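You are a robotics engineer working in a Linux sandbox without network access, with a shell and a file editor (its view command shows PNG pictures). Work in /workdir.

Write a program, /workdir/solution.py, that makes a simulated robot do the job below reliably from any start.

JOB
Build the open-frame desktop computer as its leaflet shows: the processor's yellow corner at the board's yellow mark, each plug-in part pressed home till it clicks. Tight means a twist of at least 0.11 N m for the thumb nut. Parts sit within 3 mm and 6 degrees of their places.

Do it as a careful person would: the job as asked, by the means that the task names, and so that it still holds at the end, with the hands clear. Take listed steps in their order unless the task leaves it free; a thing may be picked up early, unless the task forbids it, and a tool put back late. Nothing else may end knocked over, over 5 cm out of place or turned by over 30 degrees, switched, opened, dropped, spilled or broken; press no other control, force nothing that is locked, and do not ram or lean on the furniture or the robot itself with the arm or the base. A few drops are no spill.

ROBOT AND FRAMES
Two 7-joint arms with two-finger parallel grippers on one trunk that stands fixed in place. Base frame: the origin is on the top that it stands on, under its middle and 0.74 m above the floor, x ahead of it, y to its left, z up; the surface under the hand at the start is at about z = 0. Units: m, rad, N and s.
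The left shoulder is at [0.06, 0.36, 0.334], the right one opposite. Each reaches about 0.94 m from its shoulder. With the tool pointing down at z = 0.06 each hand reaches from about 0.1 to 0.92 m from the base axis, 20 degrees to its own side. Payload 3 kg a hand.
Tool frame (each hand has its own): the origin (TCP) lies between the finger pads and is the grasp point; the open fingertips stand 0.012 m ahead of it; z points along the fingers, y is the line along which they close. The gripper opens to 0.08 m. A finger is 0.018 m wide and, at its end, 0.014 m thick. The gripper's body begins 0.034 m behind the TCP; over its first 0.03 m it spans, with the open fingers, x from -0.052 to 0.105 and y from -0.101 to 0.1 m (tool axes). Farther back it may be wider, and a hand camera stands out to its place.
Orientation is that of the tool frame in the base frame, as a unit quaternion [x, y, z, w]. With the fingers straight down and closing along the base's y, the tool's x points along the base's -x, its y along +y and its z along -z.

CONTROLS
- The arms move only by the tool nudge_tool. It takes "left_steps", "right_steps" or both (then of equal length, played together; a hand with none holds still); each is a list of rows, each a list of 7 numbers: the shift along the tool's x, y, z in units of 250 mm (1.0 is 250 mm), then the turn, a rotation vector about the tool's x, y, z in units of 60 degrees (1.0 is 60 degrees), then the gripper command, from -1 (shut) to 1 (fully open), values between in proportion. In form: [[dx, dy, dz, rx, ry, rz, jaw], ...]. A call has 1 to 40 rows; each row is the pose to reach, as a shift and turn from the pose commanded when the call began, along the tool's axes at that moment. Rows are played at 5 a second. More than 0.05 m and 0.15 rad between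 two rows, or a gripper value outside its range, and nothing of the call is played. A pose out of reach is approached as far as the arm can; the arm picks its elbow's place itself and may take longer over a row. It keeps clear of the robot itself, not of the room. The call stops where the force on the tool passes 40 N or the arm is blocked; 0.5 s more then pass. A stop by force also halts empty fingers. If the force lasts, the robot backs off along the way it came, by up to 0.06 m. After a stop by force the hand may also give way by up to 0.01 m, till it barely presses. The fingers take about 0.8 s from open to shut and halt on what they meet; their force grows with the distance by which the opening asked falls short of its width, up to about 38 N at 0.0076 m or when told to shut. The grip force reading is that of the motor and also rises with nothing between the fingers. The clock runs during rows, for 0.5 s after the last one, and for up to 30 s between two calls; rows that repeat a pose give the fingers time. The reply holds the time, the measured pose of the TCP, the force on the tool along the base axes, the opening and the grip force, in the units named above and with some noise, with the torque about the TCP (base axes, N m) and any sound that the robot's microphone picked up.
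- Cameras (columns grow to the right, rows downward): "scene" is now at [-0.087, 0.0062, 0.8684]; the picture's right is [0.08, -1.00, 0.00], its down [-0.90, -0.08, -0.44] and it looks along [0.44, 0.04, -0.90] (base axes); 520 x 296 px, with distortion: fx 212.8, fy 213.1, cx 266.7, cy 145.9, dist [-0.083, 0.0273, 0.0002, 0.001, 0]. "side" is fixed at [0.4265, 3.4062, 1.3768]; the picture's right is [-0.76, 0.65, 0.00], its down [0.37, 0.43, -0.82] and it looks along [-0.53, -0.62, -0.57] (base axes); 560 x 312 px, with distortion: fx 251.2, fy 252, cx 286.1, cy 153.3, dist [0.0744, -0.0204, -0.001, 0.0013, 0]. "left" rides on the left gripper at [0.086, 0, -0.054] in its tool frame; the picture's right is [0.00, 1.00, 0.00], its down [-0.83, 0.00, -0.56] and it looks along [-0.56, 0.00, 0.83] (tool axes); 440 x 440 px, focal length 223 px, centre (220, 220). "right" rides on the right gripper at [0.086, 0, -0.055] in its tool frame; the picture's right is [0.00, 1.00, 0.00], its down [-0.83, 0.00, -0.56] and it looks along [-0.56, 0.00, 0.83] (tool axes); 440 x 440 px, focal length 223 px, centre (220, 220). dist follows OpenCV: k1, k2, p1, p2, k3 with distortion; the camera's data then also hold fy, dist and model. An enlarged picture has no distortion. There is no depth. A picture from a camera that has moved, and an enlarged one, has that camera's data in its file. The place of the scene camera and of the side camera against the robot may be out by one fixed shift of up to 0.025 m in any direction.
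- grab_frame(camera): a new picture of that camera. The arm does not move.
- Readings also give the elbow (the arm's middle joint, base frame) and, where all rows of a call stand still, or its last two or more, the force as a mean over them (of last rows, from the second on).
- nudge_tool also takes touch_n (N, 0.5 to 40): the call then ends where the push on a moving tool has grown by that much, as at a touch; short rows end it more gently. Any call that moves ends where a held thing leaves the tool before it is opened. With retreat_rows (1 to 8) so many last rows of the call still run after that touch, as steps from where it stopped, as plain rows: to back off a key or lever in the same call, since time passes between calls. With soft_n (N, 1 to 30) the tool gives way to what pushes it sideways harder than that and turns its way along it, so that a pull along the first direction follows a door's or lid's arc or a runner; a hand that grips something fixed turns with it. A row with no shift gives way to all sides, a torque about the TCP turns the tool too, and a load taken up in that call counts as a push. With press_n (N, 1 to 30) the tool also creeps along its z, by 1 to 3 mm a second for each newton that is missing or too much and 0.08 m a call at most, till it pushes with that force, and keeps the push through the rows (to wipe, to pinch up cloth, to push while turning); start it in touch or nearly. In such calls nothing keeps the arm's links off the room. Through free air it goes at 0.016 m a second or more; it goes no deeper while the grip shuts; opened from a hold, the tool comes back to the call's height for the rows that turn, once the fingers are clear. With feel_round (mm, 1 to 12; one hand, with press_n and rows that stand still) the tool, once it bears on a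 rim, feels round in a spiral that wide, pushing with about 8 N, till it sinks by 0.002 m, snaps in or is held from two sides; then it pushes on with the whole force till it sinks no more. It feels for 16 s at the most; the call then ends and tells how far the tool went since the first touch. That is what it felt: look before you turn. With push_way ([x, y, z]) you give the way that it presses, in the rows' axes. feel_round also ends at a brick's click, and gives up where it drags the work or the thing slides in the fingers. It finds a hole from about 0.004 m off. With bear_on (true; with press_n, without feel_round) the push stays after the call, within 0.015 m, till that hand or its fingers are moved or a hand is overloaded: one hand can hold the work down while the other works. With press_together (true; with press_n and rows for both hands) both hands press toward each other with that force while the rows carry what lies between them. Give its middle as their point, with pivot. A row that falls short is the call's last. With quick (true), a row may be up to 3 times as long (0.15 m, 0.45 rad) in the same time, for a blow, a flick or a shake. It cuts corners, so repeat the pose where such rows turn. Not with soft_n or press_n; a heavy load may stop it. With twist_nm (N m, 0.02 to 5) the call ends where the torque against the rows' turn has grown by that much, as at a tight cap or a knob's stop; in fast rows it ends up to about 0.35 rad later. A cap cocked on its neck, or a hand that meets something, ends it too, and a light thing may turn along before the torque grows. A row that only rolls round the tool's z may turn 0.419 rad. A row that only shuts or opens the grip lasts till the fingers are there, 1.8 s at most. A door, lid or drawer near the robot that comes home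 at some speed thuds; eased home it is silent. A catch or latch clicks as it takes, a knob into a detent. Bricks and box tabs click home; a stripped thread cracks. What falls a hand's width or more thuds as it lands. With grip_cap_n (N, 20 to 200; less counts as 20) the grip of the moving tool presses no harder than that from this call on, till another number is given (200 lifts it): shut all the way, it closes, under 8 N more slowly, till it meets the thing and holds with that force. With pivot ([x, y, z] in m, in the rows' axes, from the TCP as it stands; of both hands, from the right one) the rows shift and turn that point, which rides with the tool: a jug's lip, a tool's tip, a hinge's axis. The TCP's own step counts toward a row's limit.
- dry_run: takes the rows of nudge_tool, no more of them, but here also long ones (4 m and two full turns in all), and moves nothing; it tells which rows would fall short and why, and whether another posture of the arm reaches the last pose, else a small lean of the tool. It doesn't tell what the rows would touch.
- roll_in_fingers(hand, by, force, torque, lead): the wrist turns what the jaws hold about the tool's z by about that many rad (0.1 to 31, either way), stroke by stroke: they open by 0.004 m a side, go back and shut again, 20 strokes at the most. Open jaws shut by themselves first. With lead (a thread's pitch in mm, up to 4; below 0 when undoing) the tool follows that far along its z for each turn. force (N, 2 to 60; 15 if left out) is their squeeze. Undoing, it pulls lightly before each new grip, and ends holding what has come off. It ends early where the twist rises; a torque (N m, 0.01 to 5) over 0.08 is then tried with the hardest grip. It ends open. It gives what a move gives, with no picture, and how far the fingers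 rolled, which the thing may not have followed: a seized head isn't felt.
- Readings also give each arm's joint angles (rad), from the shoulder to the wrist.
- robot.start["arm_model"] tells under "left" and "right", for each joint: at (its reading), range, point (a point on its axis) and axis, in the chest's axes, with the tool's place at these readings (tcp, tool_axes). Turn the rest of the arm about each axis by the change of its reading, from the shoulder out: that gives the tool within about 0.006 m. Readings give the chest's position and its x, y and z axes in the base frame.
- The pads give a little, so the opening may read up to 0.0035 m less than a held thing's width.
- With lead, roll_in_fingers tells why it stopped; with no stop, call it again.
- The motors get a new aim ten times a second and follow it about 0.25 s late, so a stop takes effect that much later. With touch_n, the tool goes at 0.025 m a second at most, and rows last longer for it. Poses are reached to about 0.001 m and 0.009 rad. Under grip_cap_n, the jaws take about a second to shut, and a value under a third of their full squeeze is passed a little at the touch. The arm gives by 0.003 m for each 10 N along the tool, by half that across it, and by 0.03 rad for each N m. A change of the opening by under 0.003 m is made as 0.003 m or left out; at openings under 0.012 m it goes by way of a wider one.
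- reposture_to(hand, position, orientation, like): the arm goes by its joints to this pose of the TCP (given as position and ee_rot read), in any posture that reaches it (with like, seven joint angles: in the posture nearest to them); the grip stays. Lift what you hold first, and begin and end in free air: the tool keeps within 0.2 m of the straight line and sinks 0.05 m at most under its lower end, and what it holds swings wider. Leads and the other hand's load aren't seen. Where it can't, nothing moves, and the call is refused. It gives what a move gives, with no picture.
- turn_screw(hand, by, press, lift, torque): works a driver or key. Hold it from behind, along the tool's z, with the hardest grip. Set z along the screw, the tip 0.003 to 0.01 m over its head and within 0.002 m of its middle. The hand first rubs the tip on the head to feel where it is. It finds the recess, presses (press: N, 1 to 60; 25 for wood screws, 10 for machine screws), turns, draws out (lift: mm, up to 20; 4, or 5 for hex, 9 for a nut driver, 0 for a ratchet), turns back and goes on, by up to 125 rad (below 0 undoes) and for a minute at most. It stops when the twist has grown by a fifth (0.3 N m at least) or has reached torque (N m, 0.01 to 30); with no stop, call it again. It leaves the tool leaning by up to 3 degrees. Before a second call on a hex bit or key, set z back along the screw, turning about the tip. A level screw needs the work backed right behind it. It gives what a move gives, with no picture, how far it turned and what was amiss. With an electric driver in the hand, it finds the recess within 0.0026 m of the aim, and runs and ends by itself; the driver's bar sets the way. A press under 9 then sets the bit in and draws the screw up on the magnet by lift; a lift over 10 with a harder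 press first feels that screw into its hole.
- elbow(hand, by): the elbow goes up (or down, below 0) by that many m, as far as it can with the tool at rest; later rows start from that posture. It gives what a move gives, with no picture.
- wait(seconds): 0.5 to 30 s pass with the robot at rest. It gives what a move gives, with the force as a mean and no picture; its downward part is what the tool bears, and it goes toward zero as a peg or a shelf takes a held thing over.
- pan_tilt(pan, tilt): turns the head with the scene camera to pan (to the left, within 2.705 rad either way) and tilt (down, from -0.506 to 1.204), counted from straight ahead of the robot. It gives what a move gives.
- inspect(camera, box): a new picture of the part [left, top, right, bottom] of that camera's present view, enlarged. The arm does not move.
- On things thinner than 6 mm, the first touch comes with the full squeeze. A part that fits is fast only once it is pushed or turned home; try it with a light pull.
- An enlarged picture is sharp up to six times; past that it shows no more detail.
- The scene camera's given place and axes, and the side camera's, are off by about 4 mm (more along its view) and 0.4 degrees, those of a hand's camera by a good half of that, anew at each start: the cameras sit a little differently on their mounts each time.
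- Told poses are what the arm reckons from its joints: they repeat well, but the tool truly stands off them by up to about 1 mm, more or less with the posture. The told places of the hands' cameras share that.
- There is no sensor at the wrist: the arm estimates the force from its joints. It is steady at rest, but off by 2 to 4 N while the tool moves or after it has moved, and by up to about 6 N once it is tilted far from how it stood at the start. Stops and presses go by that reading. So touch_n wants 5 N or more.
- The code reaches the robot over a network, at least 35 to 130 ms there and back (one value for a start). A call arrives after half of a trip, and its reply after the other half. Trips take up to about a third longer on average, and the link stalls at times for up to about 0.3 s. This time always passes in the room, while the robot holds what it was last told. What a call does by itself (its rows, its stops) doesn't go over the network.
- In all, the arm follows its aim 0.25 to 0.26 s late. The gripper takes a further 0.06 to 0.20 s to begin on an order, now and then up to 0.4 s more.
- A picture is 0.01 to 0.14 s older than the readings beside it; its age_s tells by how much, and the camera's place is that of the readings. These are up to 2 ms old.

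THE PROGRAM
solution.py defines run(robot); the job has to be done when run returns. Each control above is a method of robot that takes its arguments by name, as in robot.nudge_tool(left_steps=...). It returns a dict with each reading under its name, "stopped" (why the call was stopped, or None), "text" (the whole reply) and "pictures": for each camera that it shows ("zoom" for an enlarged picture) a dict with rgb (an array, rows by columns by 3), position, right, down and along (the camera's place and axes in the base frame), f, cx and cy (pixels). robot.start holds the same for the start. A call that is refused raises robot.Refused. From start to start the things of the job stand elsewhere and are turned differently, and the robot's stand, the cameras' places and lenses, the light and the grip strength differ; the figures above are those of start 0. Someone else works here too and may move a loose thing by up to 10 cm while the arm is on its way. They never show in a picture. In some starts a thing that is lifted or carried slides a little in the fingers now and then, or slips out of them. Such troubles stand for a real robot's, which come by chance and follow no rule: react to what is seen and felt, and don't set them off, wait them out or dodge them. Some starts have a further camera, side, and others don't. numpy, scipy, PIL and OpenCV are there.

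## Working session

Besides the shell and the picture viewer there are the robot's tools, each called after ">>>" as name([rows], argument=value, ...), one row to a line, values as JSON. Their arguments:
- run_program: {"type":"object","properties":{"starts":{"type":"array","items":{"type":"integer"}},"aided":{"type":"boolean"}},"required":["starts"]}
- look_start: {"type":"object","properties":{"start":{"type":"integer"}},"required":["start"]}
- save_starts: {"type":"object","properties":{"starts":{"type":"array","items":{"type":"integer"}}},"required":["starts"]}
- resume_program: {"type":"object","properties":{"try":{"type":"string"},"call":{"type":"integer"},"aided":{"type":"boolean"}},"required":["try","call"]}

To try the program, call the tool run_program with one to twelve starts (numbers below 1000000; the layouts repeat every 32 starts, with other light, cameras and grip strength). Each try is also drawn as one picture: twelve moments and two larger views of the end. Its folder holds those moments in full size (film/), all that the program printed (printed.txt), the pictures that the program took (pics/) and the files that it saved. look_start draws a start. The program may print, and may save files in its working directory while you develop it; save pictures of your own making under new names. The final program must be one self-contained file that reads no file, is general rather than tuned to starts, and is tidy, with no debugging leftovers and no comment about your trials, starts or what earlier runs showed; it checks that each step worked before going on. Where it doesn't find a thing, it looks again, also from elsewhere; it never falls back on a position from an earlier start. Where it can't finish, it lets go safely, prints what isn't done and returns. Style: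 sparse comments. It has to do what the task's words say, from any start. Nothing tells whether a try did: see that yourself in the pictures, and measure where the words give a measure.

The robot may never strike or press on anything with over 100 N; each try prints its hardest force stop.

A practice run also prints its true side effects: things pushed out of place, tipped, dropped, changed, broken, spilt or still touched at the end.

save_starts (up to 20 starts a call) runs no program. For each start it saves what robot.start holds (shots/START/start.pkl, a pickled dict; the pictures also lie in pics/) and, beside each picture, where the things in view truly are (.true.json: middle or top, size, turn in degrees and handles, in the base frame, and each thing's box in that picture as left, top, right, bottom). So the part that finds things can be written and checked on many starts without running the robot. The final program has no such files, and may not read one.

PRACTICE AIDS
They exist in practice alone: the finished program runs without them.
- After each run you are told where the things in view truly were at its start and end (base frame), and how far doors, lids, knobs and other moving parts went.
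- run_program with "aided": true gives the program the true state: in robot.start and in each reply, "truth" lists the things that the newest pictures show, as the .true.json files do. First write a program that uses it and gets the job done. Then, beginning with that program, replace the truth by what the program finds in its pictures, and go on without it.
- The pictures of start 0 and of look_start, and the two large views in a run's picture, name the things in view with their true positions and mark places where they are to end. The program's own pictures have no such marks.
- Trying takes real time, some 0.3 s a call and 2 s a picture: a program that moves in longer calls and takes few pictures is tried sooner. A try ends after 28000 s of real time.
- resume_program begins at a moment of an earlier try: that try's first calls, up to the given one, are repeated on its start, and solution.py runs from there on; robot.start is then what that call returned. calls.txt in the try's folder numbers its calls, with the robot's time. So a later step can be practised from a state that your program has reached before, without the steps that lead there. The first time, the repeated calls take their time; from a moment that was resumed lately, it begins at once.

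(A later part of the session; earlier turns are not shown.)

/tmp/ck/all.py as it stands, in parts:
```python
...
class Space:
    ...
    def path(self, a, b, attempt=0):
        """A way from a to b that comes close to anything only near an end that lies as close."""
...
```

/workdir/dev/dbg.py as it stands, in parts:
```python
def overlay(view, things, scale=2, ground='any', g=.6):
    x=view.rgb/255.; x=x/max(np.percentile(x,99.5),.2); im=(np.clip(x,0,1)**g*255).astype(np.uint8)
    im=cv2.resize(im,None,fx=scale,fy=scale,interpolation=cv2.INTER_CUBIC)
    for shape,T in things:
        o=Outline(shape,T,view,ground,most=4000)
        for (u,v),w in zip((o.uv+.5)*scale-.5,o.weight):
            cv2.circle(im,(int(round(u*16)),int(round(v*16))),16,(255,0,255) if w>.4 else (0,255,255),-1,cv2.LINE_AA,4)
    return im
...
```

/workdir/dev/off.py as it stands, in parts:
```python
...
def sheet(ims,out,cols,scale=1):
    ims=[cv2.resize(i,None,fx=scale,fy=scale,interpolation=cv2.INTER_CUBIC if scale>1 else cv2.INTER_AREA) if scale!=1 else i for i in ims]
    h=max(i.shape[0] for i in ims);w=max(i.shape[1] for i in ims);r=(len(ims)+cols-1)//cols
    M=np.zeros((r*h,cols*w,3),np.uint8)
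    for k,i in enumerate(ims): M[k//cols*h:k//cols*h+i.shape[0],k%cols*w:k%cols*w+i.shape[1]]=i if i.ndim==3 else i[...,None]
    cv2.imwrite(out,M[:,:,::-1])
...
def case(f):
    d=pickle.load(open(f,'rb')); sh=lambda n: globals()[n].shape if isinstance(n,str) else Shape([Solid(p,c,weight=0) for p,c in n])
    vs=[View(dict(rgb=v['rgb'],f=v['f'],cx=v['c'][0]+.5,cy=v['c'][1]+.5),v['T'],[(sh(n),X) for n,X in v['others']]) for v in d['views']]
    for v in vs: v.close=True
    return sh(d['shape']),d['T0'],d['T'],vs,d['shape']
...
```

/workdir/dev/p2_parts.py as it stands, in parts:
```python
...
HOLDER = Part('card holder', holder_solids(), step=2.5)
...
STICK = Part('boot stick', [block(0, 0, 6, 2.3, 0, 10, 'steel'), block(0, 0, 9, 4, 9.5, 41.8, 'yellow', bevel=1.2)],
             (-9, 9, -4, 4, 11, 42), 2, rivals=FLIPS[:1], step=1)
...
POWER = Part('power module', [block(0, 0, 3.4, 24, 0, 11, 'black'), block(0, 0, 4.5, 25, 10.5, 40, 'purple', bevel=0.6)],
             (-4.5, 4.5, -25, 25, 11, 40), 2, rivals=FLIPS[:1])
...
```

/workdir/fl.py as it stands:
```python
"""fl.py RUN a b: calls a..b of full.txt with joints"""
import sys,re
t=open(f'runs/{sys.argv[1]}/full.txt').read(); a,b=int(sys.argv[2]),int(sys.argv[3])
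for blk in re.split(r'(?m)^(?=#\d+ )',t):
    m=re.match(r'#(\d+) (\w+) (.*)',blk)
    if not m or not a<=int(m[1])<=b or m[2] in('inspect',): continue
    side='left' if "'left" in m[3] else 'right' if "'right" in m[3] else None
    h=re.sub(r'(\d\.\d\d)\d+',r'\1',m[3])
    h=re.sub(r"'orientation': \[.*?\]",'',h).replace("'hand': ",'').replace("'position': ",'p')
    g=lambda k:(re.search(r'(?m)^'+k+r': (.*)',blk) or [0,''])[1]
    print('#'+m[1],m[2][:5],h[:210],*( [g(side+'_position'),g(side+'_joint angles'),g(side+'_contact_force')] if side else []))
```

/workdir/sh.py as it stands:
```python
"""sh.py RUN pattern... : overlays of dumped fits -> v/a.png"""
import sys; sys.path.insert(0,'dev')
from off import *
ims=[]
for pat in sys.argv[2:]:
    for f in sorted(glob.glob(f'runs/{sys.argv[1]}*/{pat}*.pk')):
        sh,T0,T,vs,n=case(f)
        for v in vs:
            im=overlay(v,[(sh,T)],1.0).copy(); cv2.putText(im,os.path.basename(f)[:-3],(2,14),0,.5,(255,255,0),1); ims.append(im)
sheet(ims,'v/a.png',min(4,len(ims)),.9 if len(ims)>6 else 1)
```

View /workdir/v/a.png

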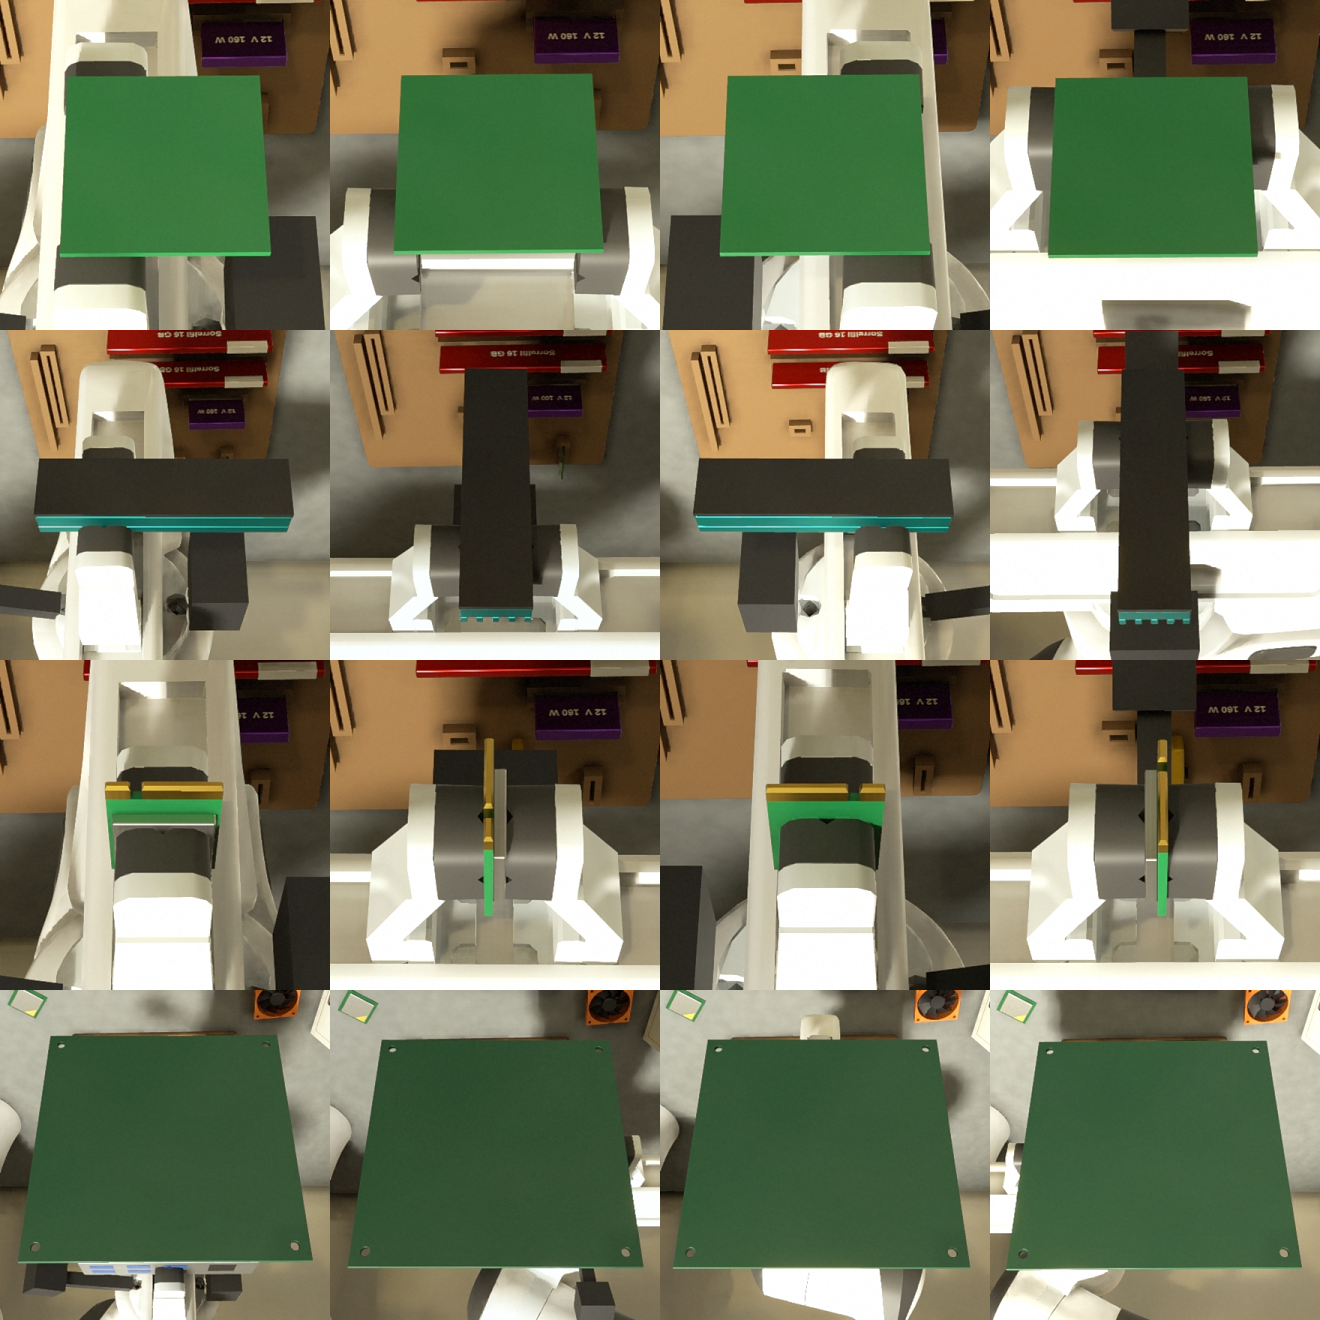

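```bash
cd /workdir && grep -v -E "^(regard|locate|room|width|  )" runs/043_start37/log.txt | cut -c1-260 | head -70
```

```text
pinches 4.8,5.1,3.7,4.7,6.9,4.8,6.5,9.9,6.0,5.9,7.1,4.0,6.9,16.1,10.4,19.2,19.6,10.3,5.7,4.6,3.6,9.3,3.6
excess 5.53 5 rough 4.01
plan processor 14.21 right grip 12.3,0.0,13.7,180.0,0.0,0.0 depth 2.8 open 39.0 528.4,174.4,13.7,180.0,0.0,145.9 None
#86 reposture_to REFUSED it found no way there; nothing moved
PUT DOWN processor
#97 nudge_tool {'touch_n': 6} z 14.5 F 0.1,0.9,0.0 Mz -0.09 w 32.0 stopped in row 9 (right hand): TOUCH (on line)
lost processor
plan drive 7.61 right grip -18.6,0.0,19.3,180.0,0.0,180.0 depth 5.5 open 36.0 613.4,-259.0,19.3,-180.0,0.0,-112.7 None
PUT DOWN drive
#144 nudge_tool {'touch_n': 6} z 20.1 F 0.8,-0.6,-0.4 Mz 0.01 w 19.1 stopped in row 9 (right hand): TOUCH (on line)
lost drive
pinches 1.6,2.7,2.7,1.8,1.6,3.7,2.2,2.7,2.5,2.7,2.4,2.2,2.5,2.2,2.7,2.5,2.3,2.6,2.5,2.4,3.6,4.5,2.9,2.7
#155 reposture_to REFUSED it found no way there; nothing moved
#156 nudge_tool {'touch_n': 14} z 114.7 F -2.5,0.0,1.2 Mz 0.07 w 75.9 left hand out of reach, approached as far as the arm can: row 2 (row 2: the arm would meet the other arm; short by 0.004 m and 0.0 rad)
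glide failed left 76.3,-174.1,114.9,-179.9,-0.0,80.4 False
#158 reposture_to REFUSED it found no way there; nothing moved
#159 nudge_tool {'touch_n': 14} z 159.9 F -0.4,0.2,-0.2 Mz -0.15 w 75.9 left hand out of reach, approached as far as the arm can: row 2 (row 2: the arm would meet the other arm; short by 0.015 m and 0.0 rad)
glide failed left 76.6,-169.9,174.7,-180.0,-0.3,80.2 False
#160 reposture_to REFUSED it found no way there; nothing moved
#161 nudge_tool {'touch_n': 14} z 159.9 F -0.6,0.2,-0.5 Mz -0.15 w 75.9 left hand out of reach, approached as far as the arm can: row 1 (row 1: the arm would meet the other arm; short by 0.02 m and 0.0 rad)
glide failed left 77.0,-169.6,179.9,-180.0,-0.2,80.2 False
EXC Traceback (most recent call last):
AttributeError: 'NoneType' object has no attribute 'part'

plan wireless card 2.32 right grip 0.0,-1.2,22.0,180.0,0.0,0.0 depth 22 open 20.0 441.7,-366.0,31.1,180.0,0.0,-88.9 None
#205 reposture_to REFUSED it found no way there; nothing moved
PUT DOWN wireless card
#215 nudge_tool {'touch_n': 6} z 22.5 F -0.1,-1.7,0.2 Mz -0.03 w 3.6 stopped in row 9 (right hand): TOUCH (on line)
lost wireless card
plan main board 2.19 right grip -72.7,2.4,20.0,180.0,0.0,-90.0 depth 22 open 40.7 333.2,385.4,43.0,180.0,-0.0,176.3 None
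PUT DOWN main board
EXC Traceback (most recent call last):
<run_path>.Trouble: no place to lay the main board down
```

View /workdir/runs/043_start37/film.png

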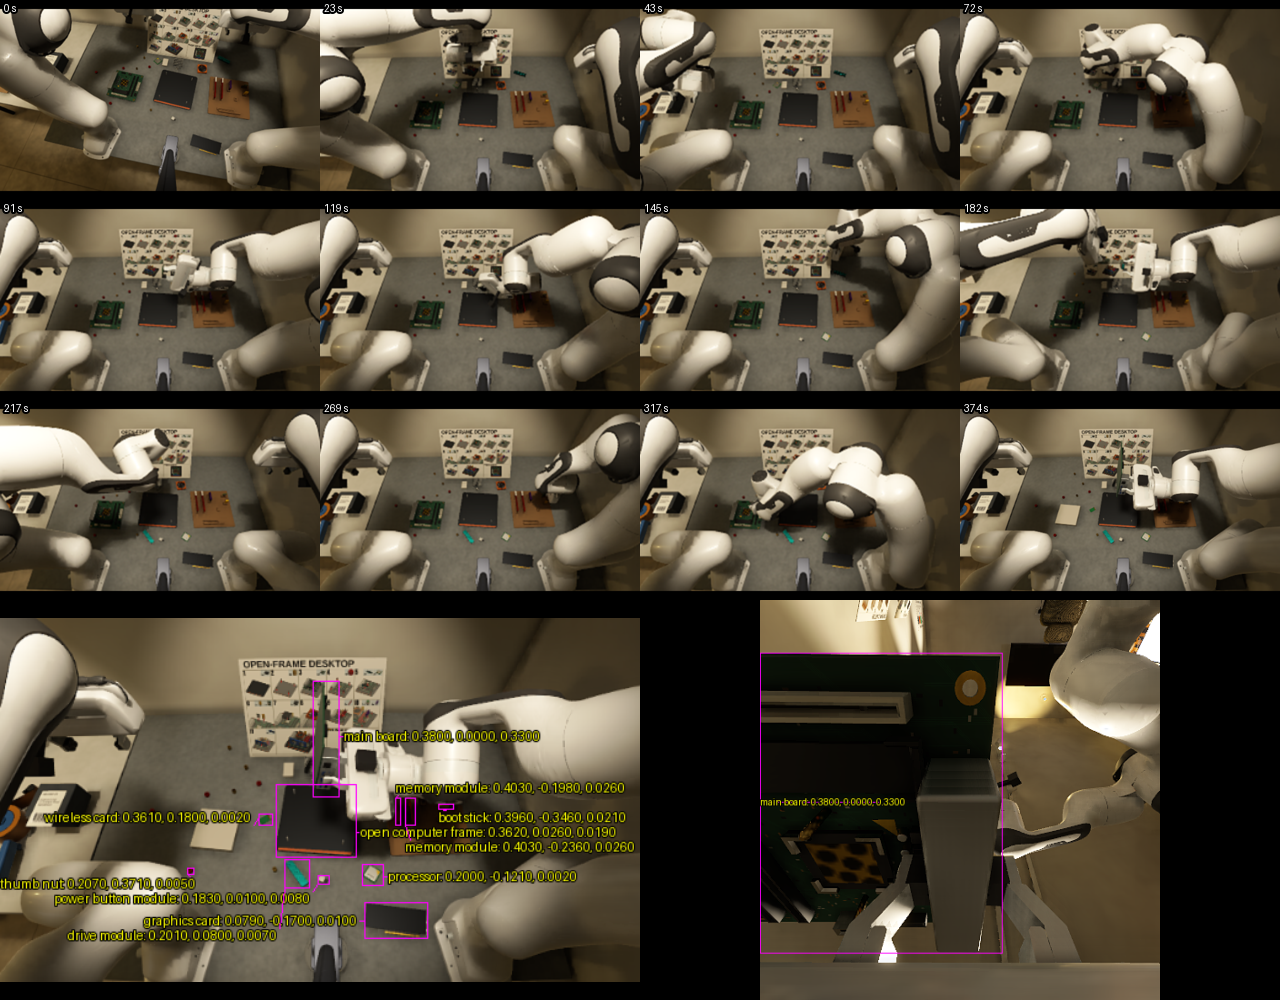

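```bash
cd /workdir && ls runs/043_start37/*.pk | tr '\n' ' ' | sed 's/runs\/043_start37\///g'; grep -n -A12 "plan wireless" runs/043_start37/log.txt | cut -c1-200; python3 sh.py 043_start37 17 18 >/dev/null; python3 fl.py 043_start37 160 192 | cut -c1-220
```

```text
058_loc.pk 060_loc.pk 064_loc.pk 072_held.pk 077_under.pk 081_under.pk 085_under.pk 091_under.pk 106_loc.pk 111_loc.pk 119_held.pk 125_under.pk 129_under.pk 134_under.pk 139_under.pk 154_loc.pk 179_loc.pk 183_loc.pk 191_held.pk 196_under.pk 200_under.pk 204_under.pk 210_under.pk 222_loc.pk 226_loc.pk 233_held.pk 238_under.pk 242_under.pk 247_under.pk 252_under.pk 45:plan wireless card 2.32 right grip 0.0,-1.2,22.0,180.0,0.0,0.0 depth 22 open 20.0 441.7,-366.0,31.1,180.0,0.0,-88.9 None
46-locate wireless card 0.82 0.27 443.2,-363.4,9.9,0.1,-0.2,-89.4 moved 0.2,2.6,0.8,-0.2,-0.1,-0.5
47-locate wireless card 0.42 0.37 443.7,-363.3,9.6,0.2,-0.3,-86.8 moved 0.4,0.1,-0.4,-0.1,-0.1,2.6
48-room 5.37
49-width 3.6 for 4.0 N 27.8 -0.3,-0.4,-0.2
50-regard wireless card 0.66 -0.5,0.0,-0.2,-0.0 0.65 -0.2,0.1,-0.4,-0.0 
51-#205 reposture_to REFUSED it found no way there; nothing moved
52-PUT DOWN wireless card
53-#215 nudge_tool {'touch_n': 6} z 22.5 F -0.1,-1.7,0.2 Mz -0.03 w 3.6 stopped in row 9 (right hand): TOUCH (on line)
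54-lost wireless card
55-plan main board 2.19 right grip -72.7,2.4,20.0,180.0,0.0,-90.0 depth 22 open 40.7 333.2,385.4,43.0,180.0,-0.0,176.3 None
56-locate main board 0.57 0.26 324.3,314.0,23.9,-0.3,0.0,-93.5 moved -1.8,1.0,0.8,0.1,0.3,0.2
57-locate main board 0.56 0.26 324.0,313.9,24.2,-0.3,-0.4,-93.6 moved -0.3,0.0,0.3,-0.5,-0.1,-0.1
#160 repos {'left', p[0.07, -0.16, 0.17], 'like': [0.25, 0.64, 1.32, 2.22, -0.81, 0.92, 0.35], } REFUSED it found no way there; nothing moved   
#161 nudge {'left_steps': ([0.0, -0.0, -0.08, 0.0, 0.0, 0.0, 0.89], 1), 'touch_n': 14}  [0.077, -0.1696, 0.1599] [0.3, 0.667, 1.264, 2.229, -0.859, 0.894, 0.374] [-0.6, 0.2, -0.5]
#162 repos {'left', p[0.14, -0.02, 0.10], 'like': [0.36, 0.54, 0.83, 2.23, -0.03, 1.23, -0.20], }  [0.1493, -0.0277, 0.1039] [0.356, 0.552, 0.84, 2.239, -0.038, 1.227, -0.197] [-1.2, 0.5, -1.2]
#163 repos {'left', p[0.19, -0.02, 0.17], 'like': [0.42, 0.42, 0.40, 2.24, 0.78, 1.56, -0.77], }  [0.1929, -0.0255, 0.174] [0.408, 0.433, 0.421, 2.244, 0.782, 1.564, -0.775] [-0.1, 0.2, -1.3]
#164 repos {'left', p[0.45, -0.01, 0.15], 'like': [0.35, 0.53, 0.04, 2.34, 1.97, 1.59, -1.33], }  [0.4591, -0.0158, 0.1599] [0.325, 0.536, 0.07, 2.344, 1.965, 1.587, -1.342] [-2.3, 1.9, 0.4]
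#165 repos {'left', p[0.45, -0.01, 0.17], 'like': [0.32, 0.47, 0.07, 2.37, 1.97, 1.57, -1.31], }  [0.4587, -0.016, 0.1794] [0.323, 0.478, 0.075, 2.37, 1.97, 1.571, -1.311] [-1.0, 2.5, 0.5]
#166 repos {'left', p[0.55, 0.02, 0.40], 'like': [0.26, 0.09, 0.01, 2.23, 1.87, 1.47, -2.36], }  [0.5509, 0.021, 0.4069] [0.3, 0.091, -0.017, 2.234, 1.873, 1.473, -2.367] [-0.9, 2.0, 0.4]
#167 repos {'left', p[0.30, 0.03, 0.49], 'like': [-0.18, -1.06, 0.61, 2.91, 2.25, 1.66, -3.44], }  [0.3011, 0.0349, 0.4976] [-0.161, -1.047, 0.592, 2.911, 2.238, 1.644, -3.468] [-1.5, 0.5, -0.2]
#168 repos {'left', p[0.34, 0.03, 0.18], 'like': [-0.44, -0.05, 1.02, 2.81, 2.15, 1.10, -2.32], }  [0.3496, 0.0342, 0.1839] [-0.394, -0.049, 0.969, 2.812, 2.149, 1.107, -2.327] [-0.8, 1.5, 0.5]
#169 repos {'left', p[0.23, -0.05, 0.20], 'like': [-0.73, 0.93, 1.45, 2.71, 2.07, 0.57, -1.18], }  [0.235, -0.0557, 0.2075] [-0.726, 0.89, 1.461, 2.719, 2.082, 0.606, -1.155] [-1.4, 1.4, -1.0]
#170 repos {'left', p[0.20, -0.00, 0.25], 'like': [-1.07, 1.50, 1.38, 2.88, 2.15, 0.35, -0.75], }  [0.2089, -0.0024, 0.2513] [-1.072, 1.452, 1.401, 2.897, 2.147, 0.396, -0.709] [-0.9, 2.5, 0.3]
#171 nudge {'right_steps': ([0.0, 0.0, 0.0, 0.0, 0.0, 0.0, 0.25], 1)}  [0.2595, -0.3604, 0.4803] [-0.003, -1.141, 0.0, 2.541, 0.002, 1.742, 0.0] [1.1, -1.2, -0.4]
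#172 repos {'left', p[0.20, -0.00, 0.30], 'like': [-1.10, 1.43, 1.60, 2.91, 2.33, 0.36, -0.70], }  [0.2091, -0.0023, 0.3008] [-1.112, 1.391, 1.625, 2.92, 2.323, 0.387, -0.656] [0.2, 1.5, 0.2]
#173 repos {'left', p[0.28, 0.01, 0.16], 'like': [-0.91, 0.89, 1.30, 2.78, 1.86, 0.68, -0.50], }  [0.2846, 0.0156, 0.1658] [-0.904, 0.864, 1.295, 2.786, 1.859, 0.71, -0.49] [-1.4, 2.5, -0.9]
#174 repos {'left', p[0.36, 0.17, 0.18], 'like': [-0.45, -0.12, 0.65, 2.66, 0.93, 1.21, -0.25], }  [0.3645, 0.179, 0.1883] [-0.426, -0.127, 0.621, 2.665, 0.929, 1.206, -0.246] [-1.4, 0.7, -1.0]
#175 repos {'left', p[0.26, 0.35, 0.48], 'like': [2.58e-05, -1.13, 0.00, 2.54, -2.72e-05, 1.73, 0.00], }  [0.2594, 0.3603, 0.48] [0.0, -1.143, -0.002, 2.543, 0.0, 1.74, 0.003] [-1.1, 0.7, -0.7]
#176 repos {'right', p[0.42, -0.33, 0.30], 'like': [0.07, -0.53, -0.00, 2.65, 0.00, 1.01, -0.72], }  [0.428, -0.334, 0.3088] [0.082, -0.527, -0.01, 2.653, -0.005, 1.021, -0.717] [0.9, -0.6, -0.1]
#177 repos {'right', p[0.44, -0.30, 0.09], 'like': [0.14, 0.08, -0.00, 2.77, 0.00, 0.29, -1.45], }  [0.4409, -0.3059, 0.0914] [0.157, 0.079, -0.016, 2.77, 0.007, 0.295, -1.456] [0.8, 0.1, -1.2]
#178 wait {'seconds': 0.5} 
#180 repos {'right', p[0.44, -0.36, 0.09], 'like': [0.07, 0.07, -0.07, 2.78, 0.00, 0.28, -1.59], }  [0.4413, -0.3632, 0.0911] [0.066, 0.073, -0.07, 2.779, 0.024, 0.291, -1.607] [-0.4, 0.3, -0.2]
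#181 repos {'right', p[0.44, -0.36, 0.07], 'like': [0.06, 0.14, -0.06, 2.77, 0.02, 0.22, -1.60], }  [0.442, -0.3633, 0.0713] [0.063, 0.148, -0.061, 2.766, 0.038, 0.23, -1.616] [1.2, -0.7, 0.2]
#182 wait {'seconds': 0.5} 
#184 nudge {'right_steps': ([0.0, 0.0, 0.0, 0.0, 0.0, 0.0, -0.5], 1)}  [0.442, -0.3632, 0.0715] [0.063, 0.148, -0.061, 2.768, 0.038, 0.229, -1.616] [1.3, -0.5, 0.1]
#185 nudge {'right_steps': ([-0.0, -0.00, 0.16, 0.00, 0.00, -0.04, -0.5], 12), 'touch_n': 7}  [0.4427, -0.3629, 0.0316] [0.038, 0.3, -0.033, 2.738, 0.04, 0.099, -1.658] [-0.7, -0.2, 0.6]
#186 nudge {'right_steps': ([0.0, -0.0, -0.0, 0.0, 0.0, 0.0, -0.5], 1)}  [0.4426, -0.3629, 0.0317] [0.038, 0.3, -0.033, 2.738, 0.04, 0.099, -1.658] [-0.7, -0.2, 0.6]
#187 nudge {'right_steps': ([0.0, 0.0, 0.0, 0.0, 0.0, 0.0, -1.0], 1)}  [0.4428, -0.3629, 0.0318] [0.038, 0.3, -0.033, 2.738, 0.04, 0.099, -1.656] [0.8, -0.7, 1.0]
#188 nudge {'right_steps': ([0.00, -0.0, -0.12, 0.0, 0.0, 0.0, -1.0], 2), 'touch_n': 25}  [0.4425, -0.3635, 0.0606] [0.051, 0.188, -0.051, 2.765, 0.021, 0.185, -1.644] [-0.1, 1.1, -3.2]
#189 repos {'right', p[0.44, -0.36, 0.09], 'like': [0.06, 0.07, -0.06, 2.77, 0.00, 0.28, -1.63], }  [0.4425, -0.363, 0.0925] [0.056, 0.07, -0.063, 2.78, -0.005, 0.286, -1.625] [0.7, -1.3, -0.6]
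#190 wait {'seconds': 0.5} 
#192 repos {'right', p[0.36, -0.19, 0.13], 'like': [0.26, -0.03, -0.03, 2.75, 1.01, 0.87, -1.35], }  [0.3688, -0.1987, 0.1317] [0.138, -0.035, 0.093, 2.754, 1.025, 0.874, -1.354] [0.4, -1.4, -0.7]
```

View /workdir/v/a.png

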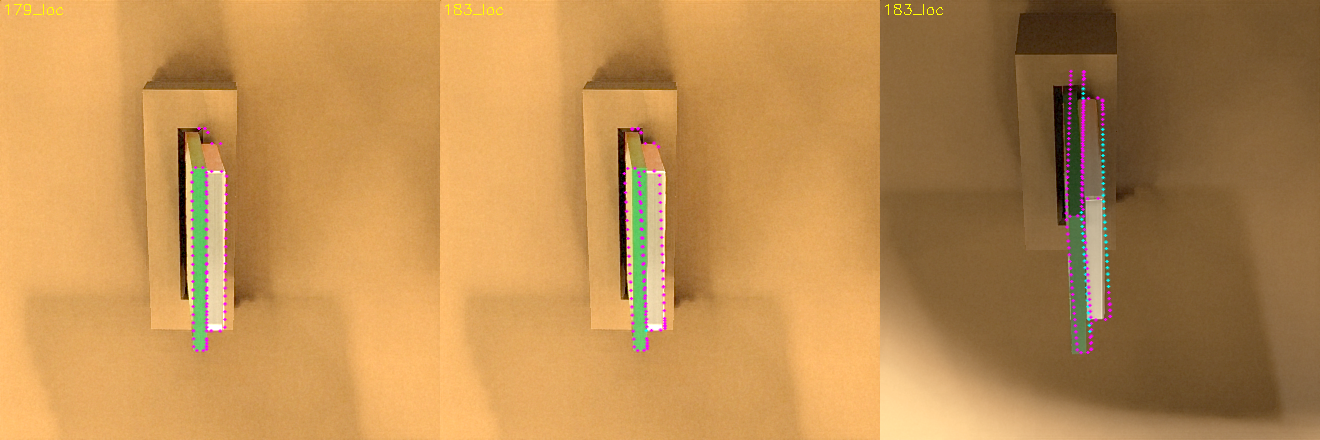

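```bash
cd /workdir && python3 - <<'EOF'
import sys; sys.path.insert(0,'dev')
from off import *
ims=[]
for n in (191,196,200,204,210):
    f=glob.glob('runs/043_start37/%d_*.pk'%n)[0]; sh,T0,T,vs,_=case(f); v=vs[0]
    ims.append(overlay(v,[(s,X) for s,X in v.others if s in (STICK.shape,HOLDER.shape,POWER.shape)],1.0,g=.8))
for f in sorted(glob.glob('runs/043_start37/film/*'))[8:11]:
    im=cv2.imread(f)[:,:,::-1]; h,w=im.shape[:2]; ims.append(cv2.resize(im[int(.25*h):int(.75*h),int(.55*w):int(.85*w)],(440,440),interpolation=cv2.INTER_CUBIC))
sheet(ims,'v/a.png',4,.8)
EOF
python3 fl.py 043_start37 192 222 | cut -c1-220; grep -n "heard" runs/043_start37/full.txt
```

```text
#192 repos {'right', p[0.36, -0.19, 0.13], 'like': [0.26, -0.03, -0.03, 2.75, 1.01, 0.87, -1.35], }  [0.3688, -0.1987, 0.1317] [0.138, -0.035, 0.093, 2.754, 1.025, 0.874, -1.354] [0.4, -1.4, -0.7]
#193 repos {'right', p[0.37, -0.00, 0.32], 'like': [0.46, -0.13, -0.00, 2.72, 2.04, 1.46, -1.07], }  [0.3803, -0.0058, 0.3292] [0.452, -0.138, 0.007, 2.724, 2.039, 1.466, -1.073] [1.2, -1.7, 0.9]
#194 repos {'left', p[0.38, 0.05, 0.42], 'like': [0.67, -0.49, -0.00, 2.39, 0.29, 1.04, -1.02], }  [0.3803, 0.0563, 0.4239] [0.654, -0.494, 0.012, 2.395, 0.305, 1.056, -1.033] [-1.7, 1.4, -0.4]
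#195 wait {'seconds': 0.5} 
#197 repos {'right', p[0.37, -0.00, 0.32], 'like': [0.46, -0.13, -0.00, 2.72, 2.04, 1.46, 0.49], }  [0.38, -0.0056, 0.3292] [0.473, -0.138, -0.012, 2.726, 2.042, 1.463, 0.49] [3.0, -1.4, 1.5]
#198 repos {'left', p[0.38, 0.05, 0.42], 'like': [0.65, -0.49, 0.01, 2.40, 0.30, 1.05, -1.03], }  [0.3802, 0.0568, 0.4239] [0.654, -0.497, 0.01, 2.396, 0.307, 1.054, -1.033] [-1.7, 1.4, -0.2]
#199 wait {'seconds': 0.5} 
#201 repos {'right', p[0.38, -0.00, 0.32], 'like': [1.47, -0.24, -1.00, 2.70, 1.96, 1.29, 1.99], }  [0.38, -0.006, 0.3288] [1.532, -0.274, -1.065, 2.709, 1.951, 1.264, 1.984] [2.3, -0.4, 1.7]
#202 repos {'left', p[0.37, 0.05, 0.42], 'like': [0.65, -0.49, 0.01, 2.40, 0.30, 1.05, -1.03], }  [0.3803, 0.0568, 0.4227] [0.654, -0.496, 0.01, 2.4, 0.307, 1.051, -1.033] [-2.4, 0.9, -0.3]
#203 wait {'seconds': 0.5} 
#205 repos {'right', p[0.38, -0.00, 0.32], 'like': [0.46, -0.13, -0.00, 2.72, 2.04, 1.46, -2.64], } REFUSED it found no way there; nothing moved   
#206 repos {'right', p[0.38, -0.00, 0.34], 'like': [0.99, -0.20, -0.53, 2.71, 1.99, 1.36, -0.33], }  [0.3809, -0.0076, 0.3445] [0.963, -0.206, -0.499, 2.719, 1.998, 1.363, -0.325] [3.2, -0.3, 2.1]
#207 repos {'right', p[0.38, -0.00, 0.32], 'like': [0.46, -0.13, -0.00, 2.72, 2.04, 1.46, -2.64], }  [0.3794, -0.0055, 0.3287] [0.468, -0.136, -0.007, 2.726, 2.042, 1.47, -2.651] [0.9, -3.3, 3.0]
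#208 repos {'left', p[0.37, 0.05, 0.42], 'like': [0.65, -0.50, 0.01, 2.40, 0.30, 1.05, -1.03], }  [0.3792, 0.0567, 0.4226] [0.654, -0.499, 0.012, 2.402, 0.307, 1.051, -1.031] [-2.5, 0.7, -0.2]
#209 wait {'seconds': 0.5} 
#211 repos {'left', p[0.26, 0.35, 0.48], 'like': [2.58e-05, -1.13, 0.00, 2.54, -2.72e-05, 1.73, 0.00], }  [0.26, 0.3602, 0.4799] [0.0, -1.141, 0.0, 2.543, 0.0, 1.738, 0.0] [-2.1, -1.4, -1.5]
#212 repos {'right', p[0.31, 0.04, 0.16], 'like': [0.76, 0.20, -0.00, 2.33, 1.02, 1.05, -1.08], }  [0.3195, 0.0493, 0.1658] [0.74, 0.209, 0.023, 2.337, 1.014, 1.054, -1.082] [1.4, -0.1, -1.9]
#213 repos {'right', p[0.35, 0.17, 0.09], 'like': [1.06, 0.55, 3.73e-05, 1.95, -0.00, 0.64, 0.48], }  [0.3603, 0.1798, 0.092] [1.065, 0.553, -0.002, 1.953, 0.003, 0.641, 0.478] [-0.2, -1.9, -1.0]
#214 nudge {'right_steps': ([-0.00, 0.00, 0.2, 0.0, 0.0, 0.0, -1.0], 7), 'touch_n': 10}  [0.3603, 0.1799, 0.0418] [1.061, 0.66, 0.002, 1.93, 0.002, 0.555, 0.48] [2.1, -0.7, 0.7]
#215 nudge {'right_steps': ([-0.00, 0.0, 0.12, 0.0, 0.0, 0.0, -1.0], 11), 'touch_n': 6}  [0.3602, 0.1804, 0.0225] [1.059, 0.705, 0.003, 1.913, 0.0, 0.527, 0.482] [-0.1, -1.7, 0.2]
#216 nudge {'right_steps': ([0.0, 0.0, 0.0, 0.0, 0.0, 0.0, -0.16], 1)}  [0.3602, 0.1804, 0.0225] [1.059, 0.705, 0.003, 1.913, 0.0, 0.527, 0.482] [0.1, -1.4, -0.9]
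#217 nudge {'right_steps': ([0.00, -0.00, -0.2, 0.0, 0.0, 0.0, -0.16], 6)}  [0.3601, 0.1798, 0.0723] [1.056, 0.593, 0.007, 1.946, -0.003, 0.606, 0.483] [-0.1, 0.8, -0.9]
#218 repos {'right', p[0.35, 0.17, 0.09], 'like': [1.05, 0.55, 0.00, 1.95, -0.00, 0.64, 0.48], }  [0.3599, 0.1794, 0.0918] [1.056, 0.552, 0.009, 1.955, -0.003, 0.639, 0.483] [1.8, -2.5, -0.7]
#219 nudge {'right_steps': ([0.0, 0.0, 0.0, 0.0, 0.0, 0.0, 0.25], 1)}  [0.36, 0.1796, 0.0917] [1.056, 0.553, 0.009, 1.955, -0.003, 0.639, 0.483] [1.7, -2.4, -0.8]
#220 repos {'right', p[0.36, 0.34, 0.10], 'like': [1.16, 0.98, -0.00, 1.14, 0.00, 1.01, 1.22], }  [0.3656, 0.3429, 0.1029] [1.168, 0.983, -0.01, 1.138, 0.01, 1.025, 1.22] [0.5, -1.9, -1.0]
#221 wait {'seconds': 0.5} 
```

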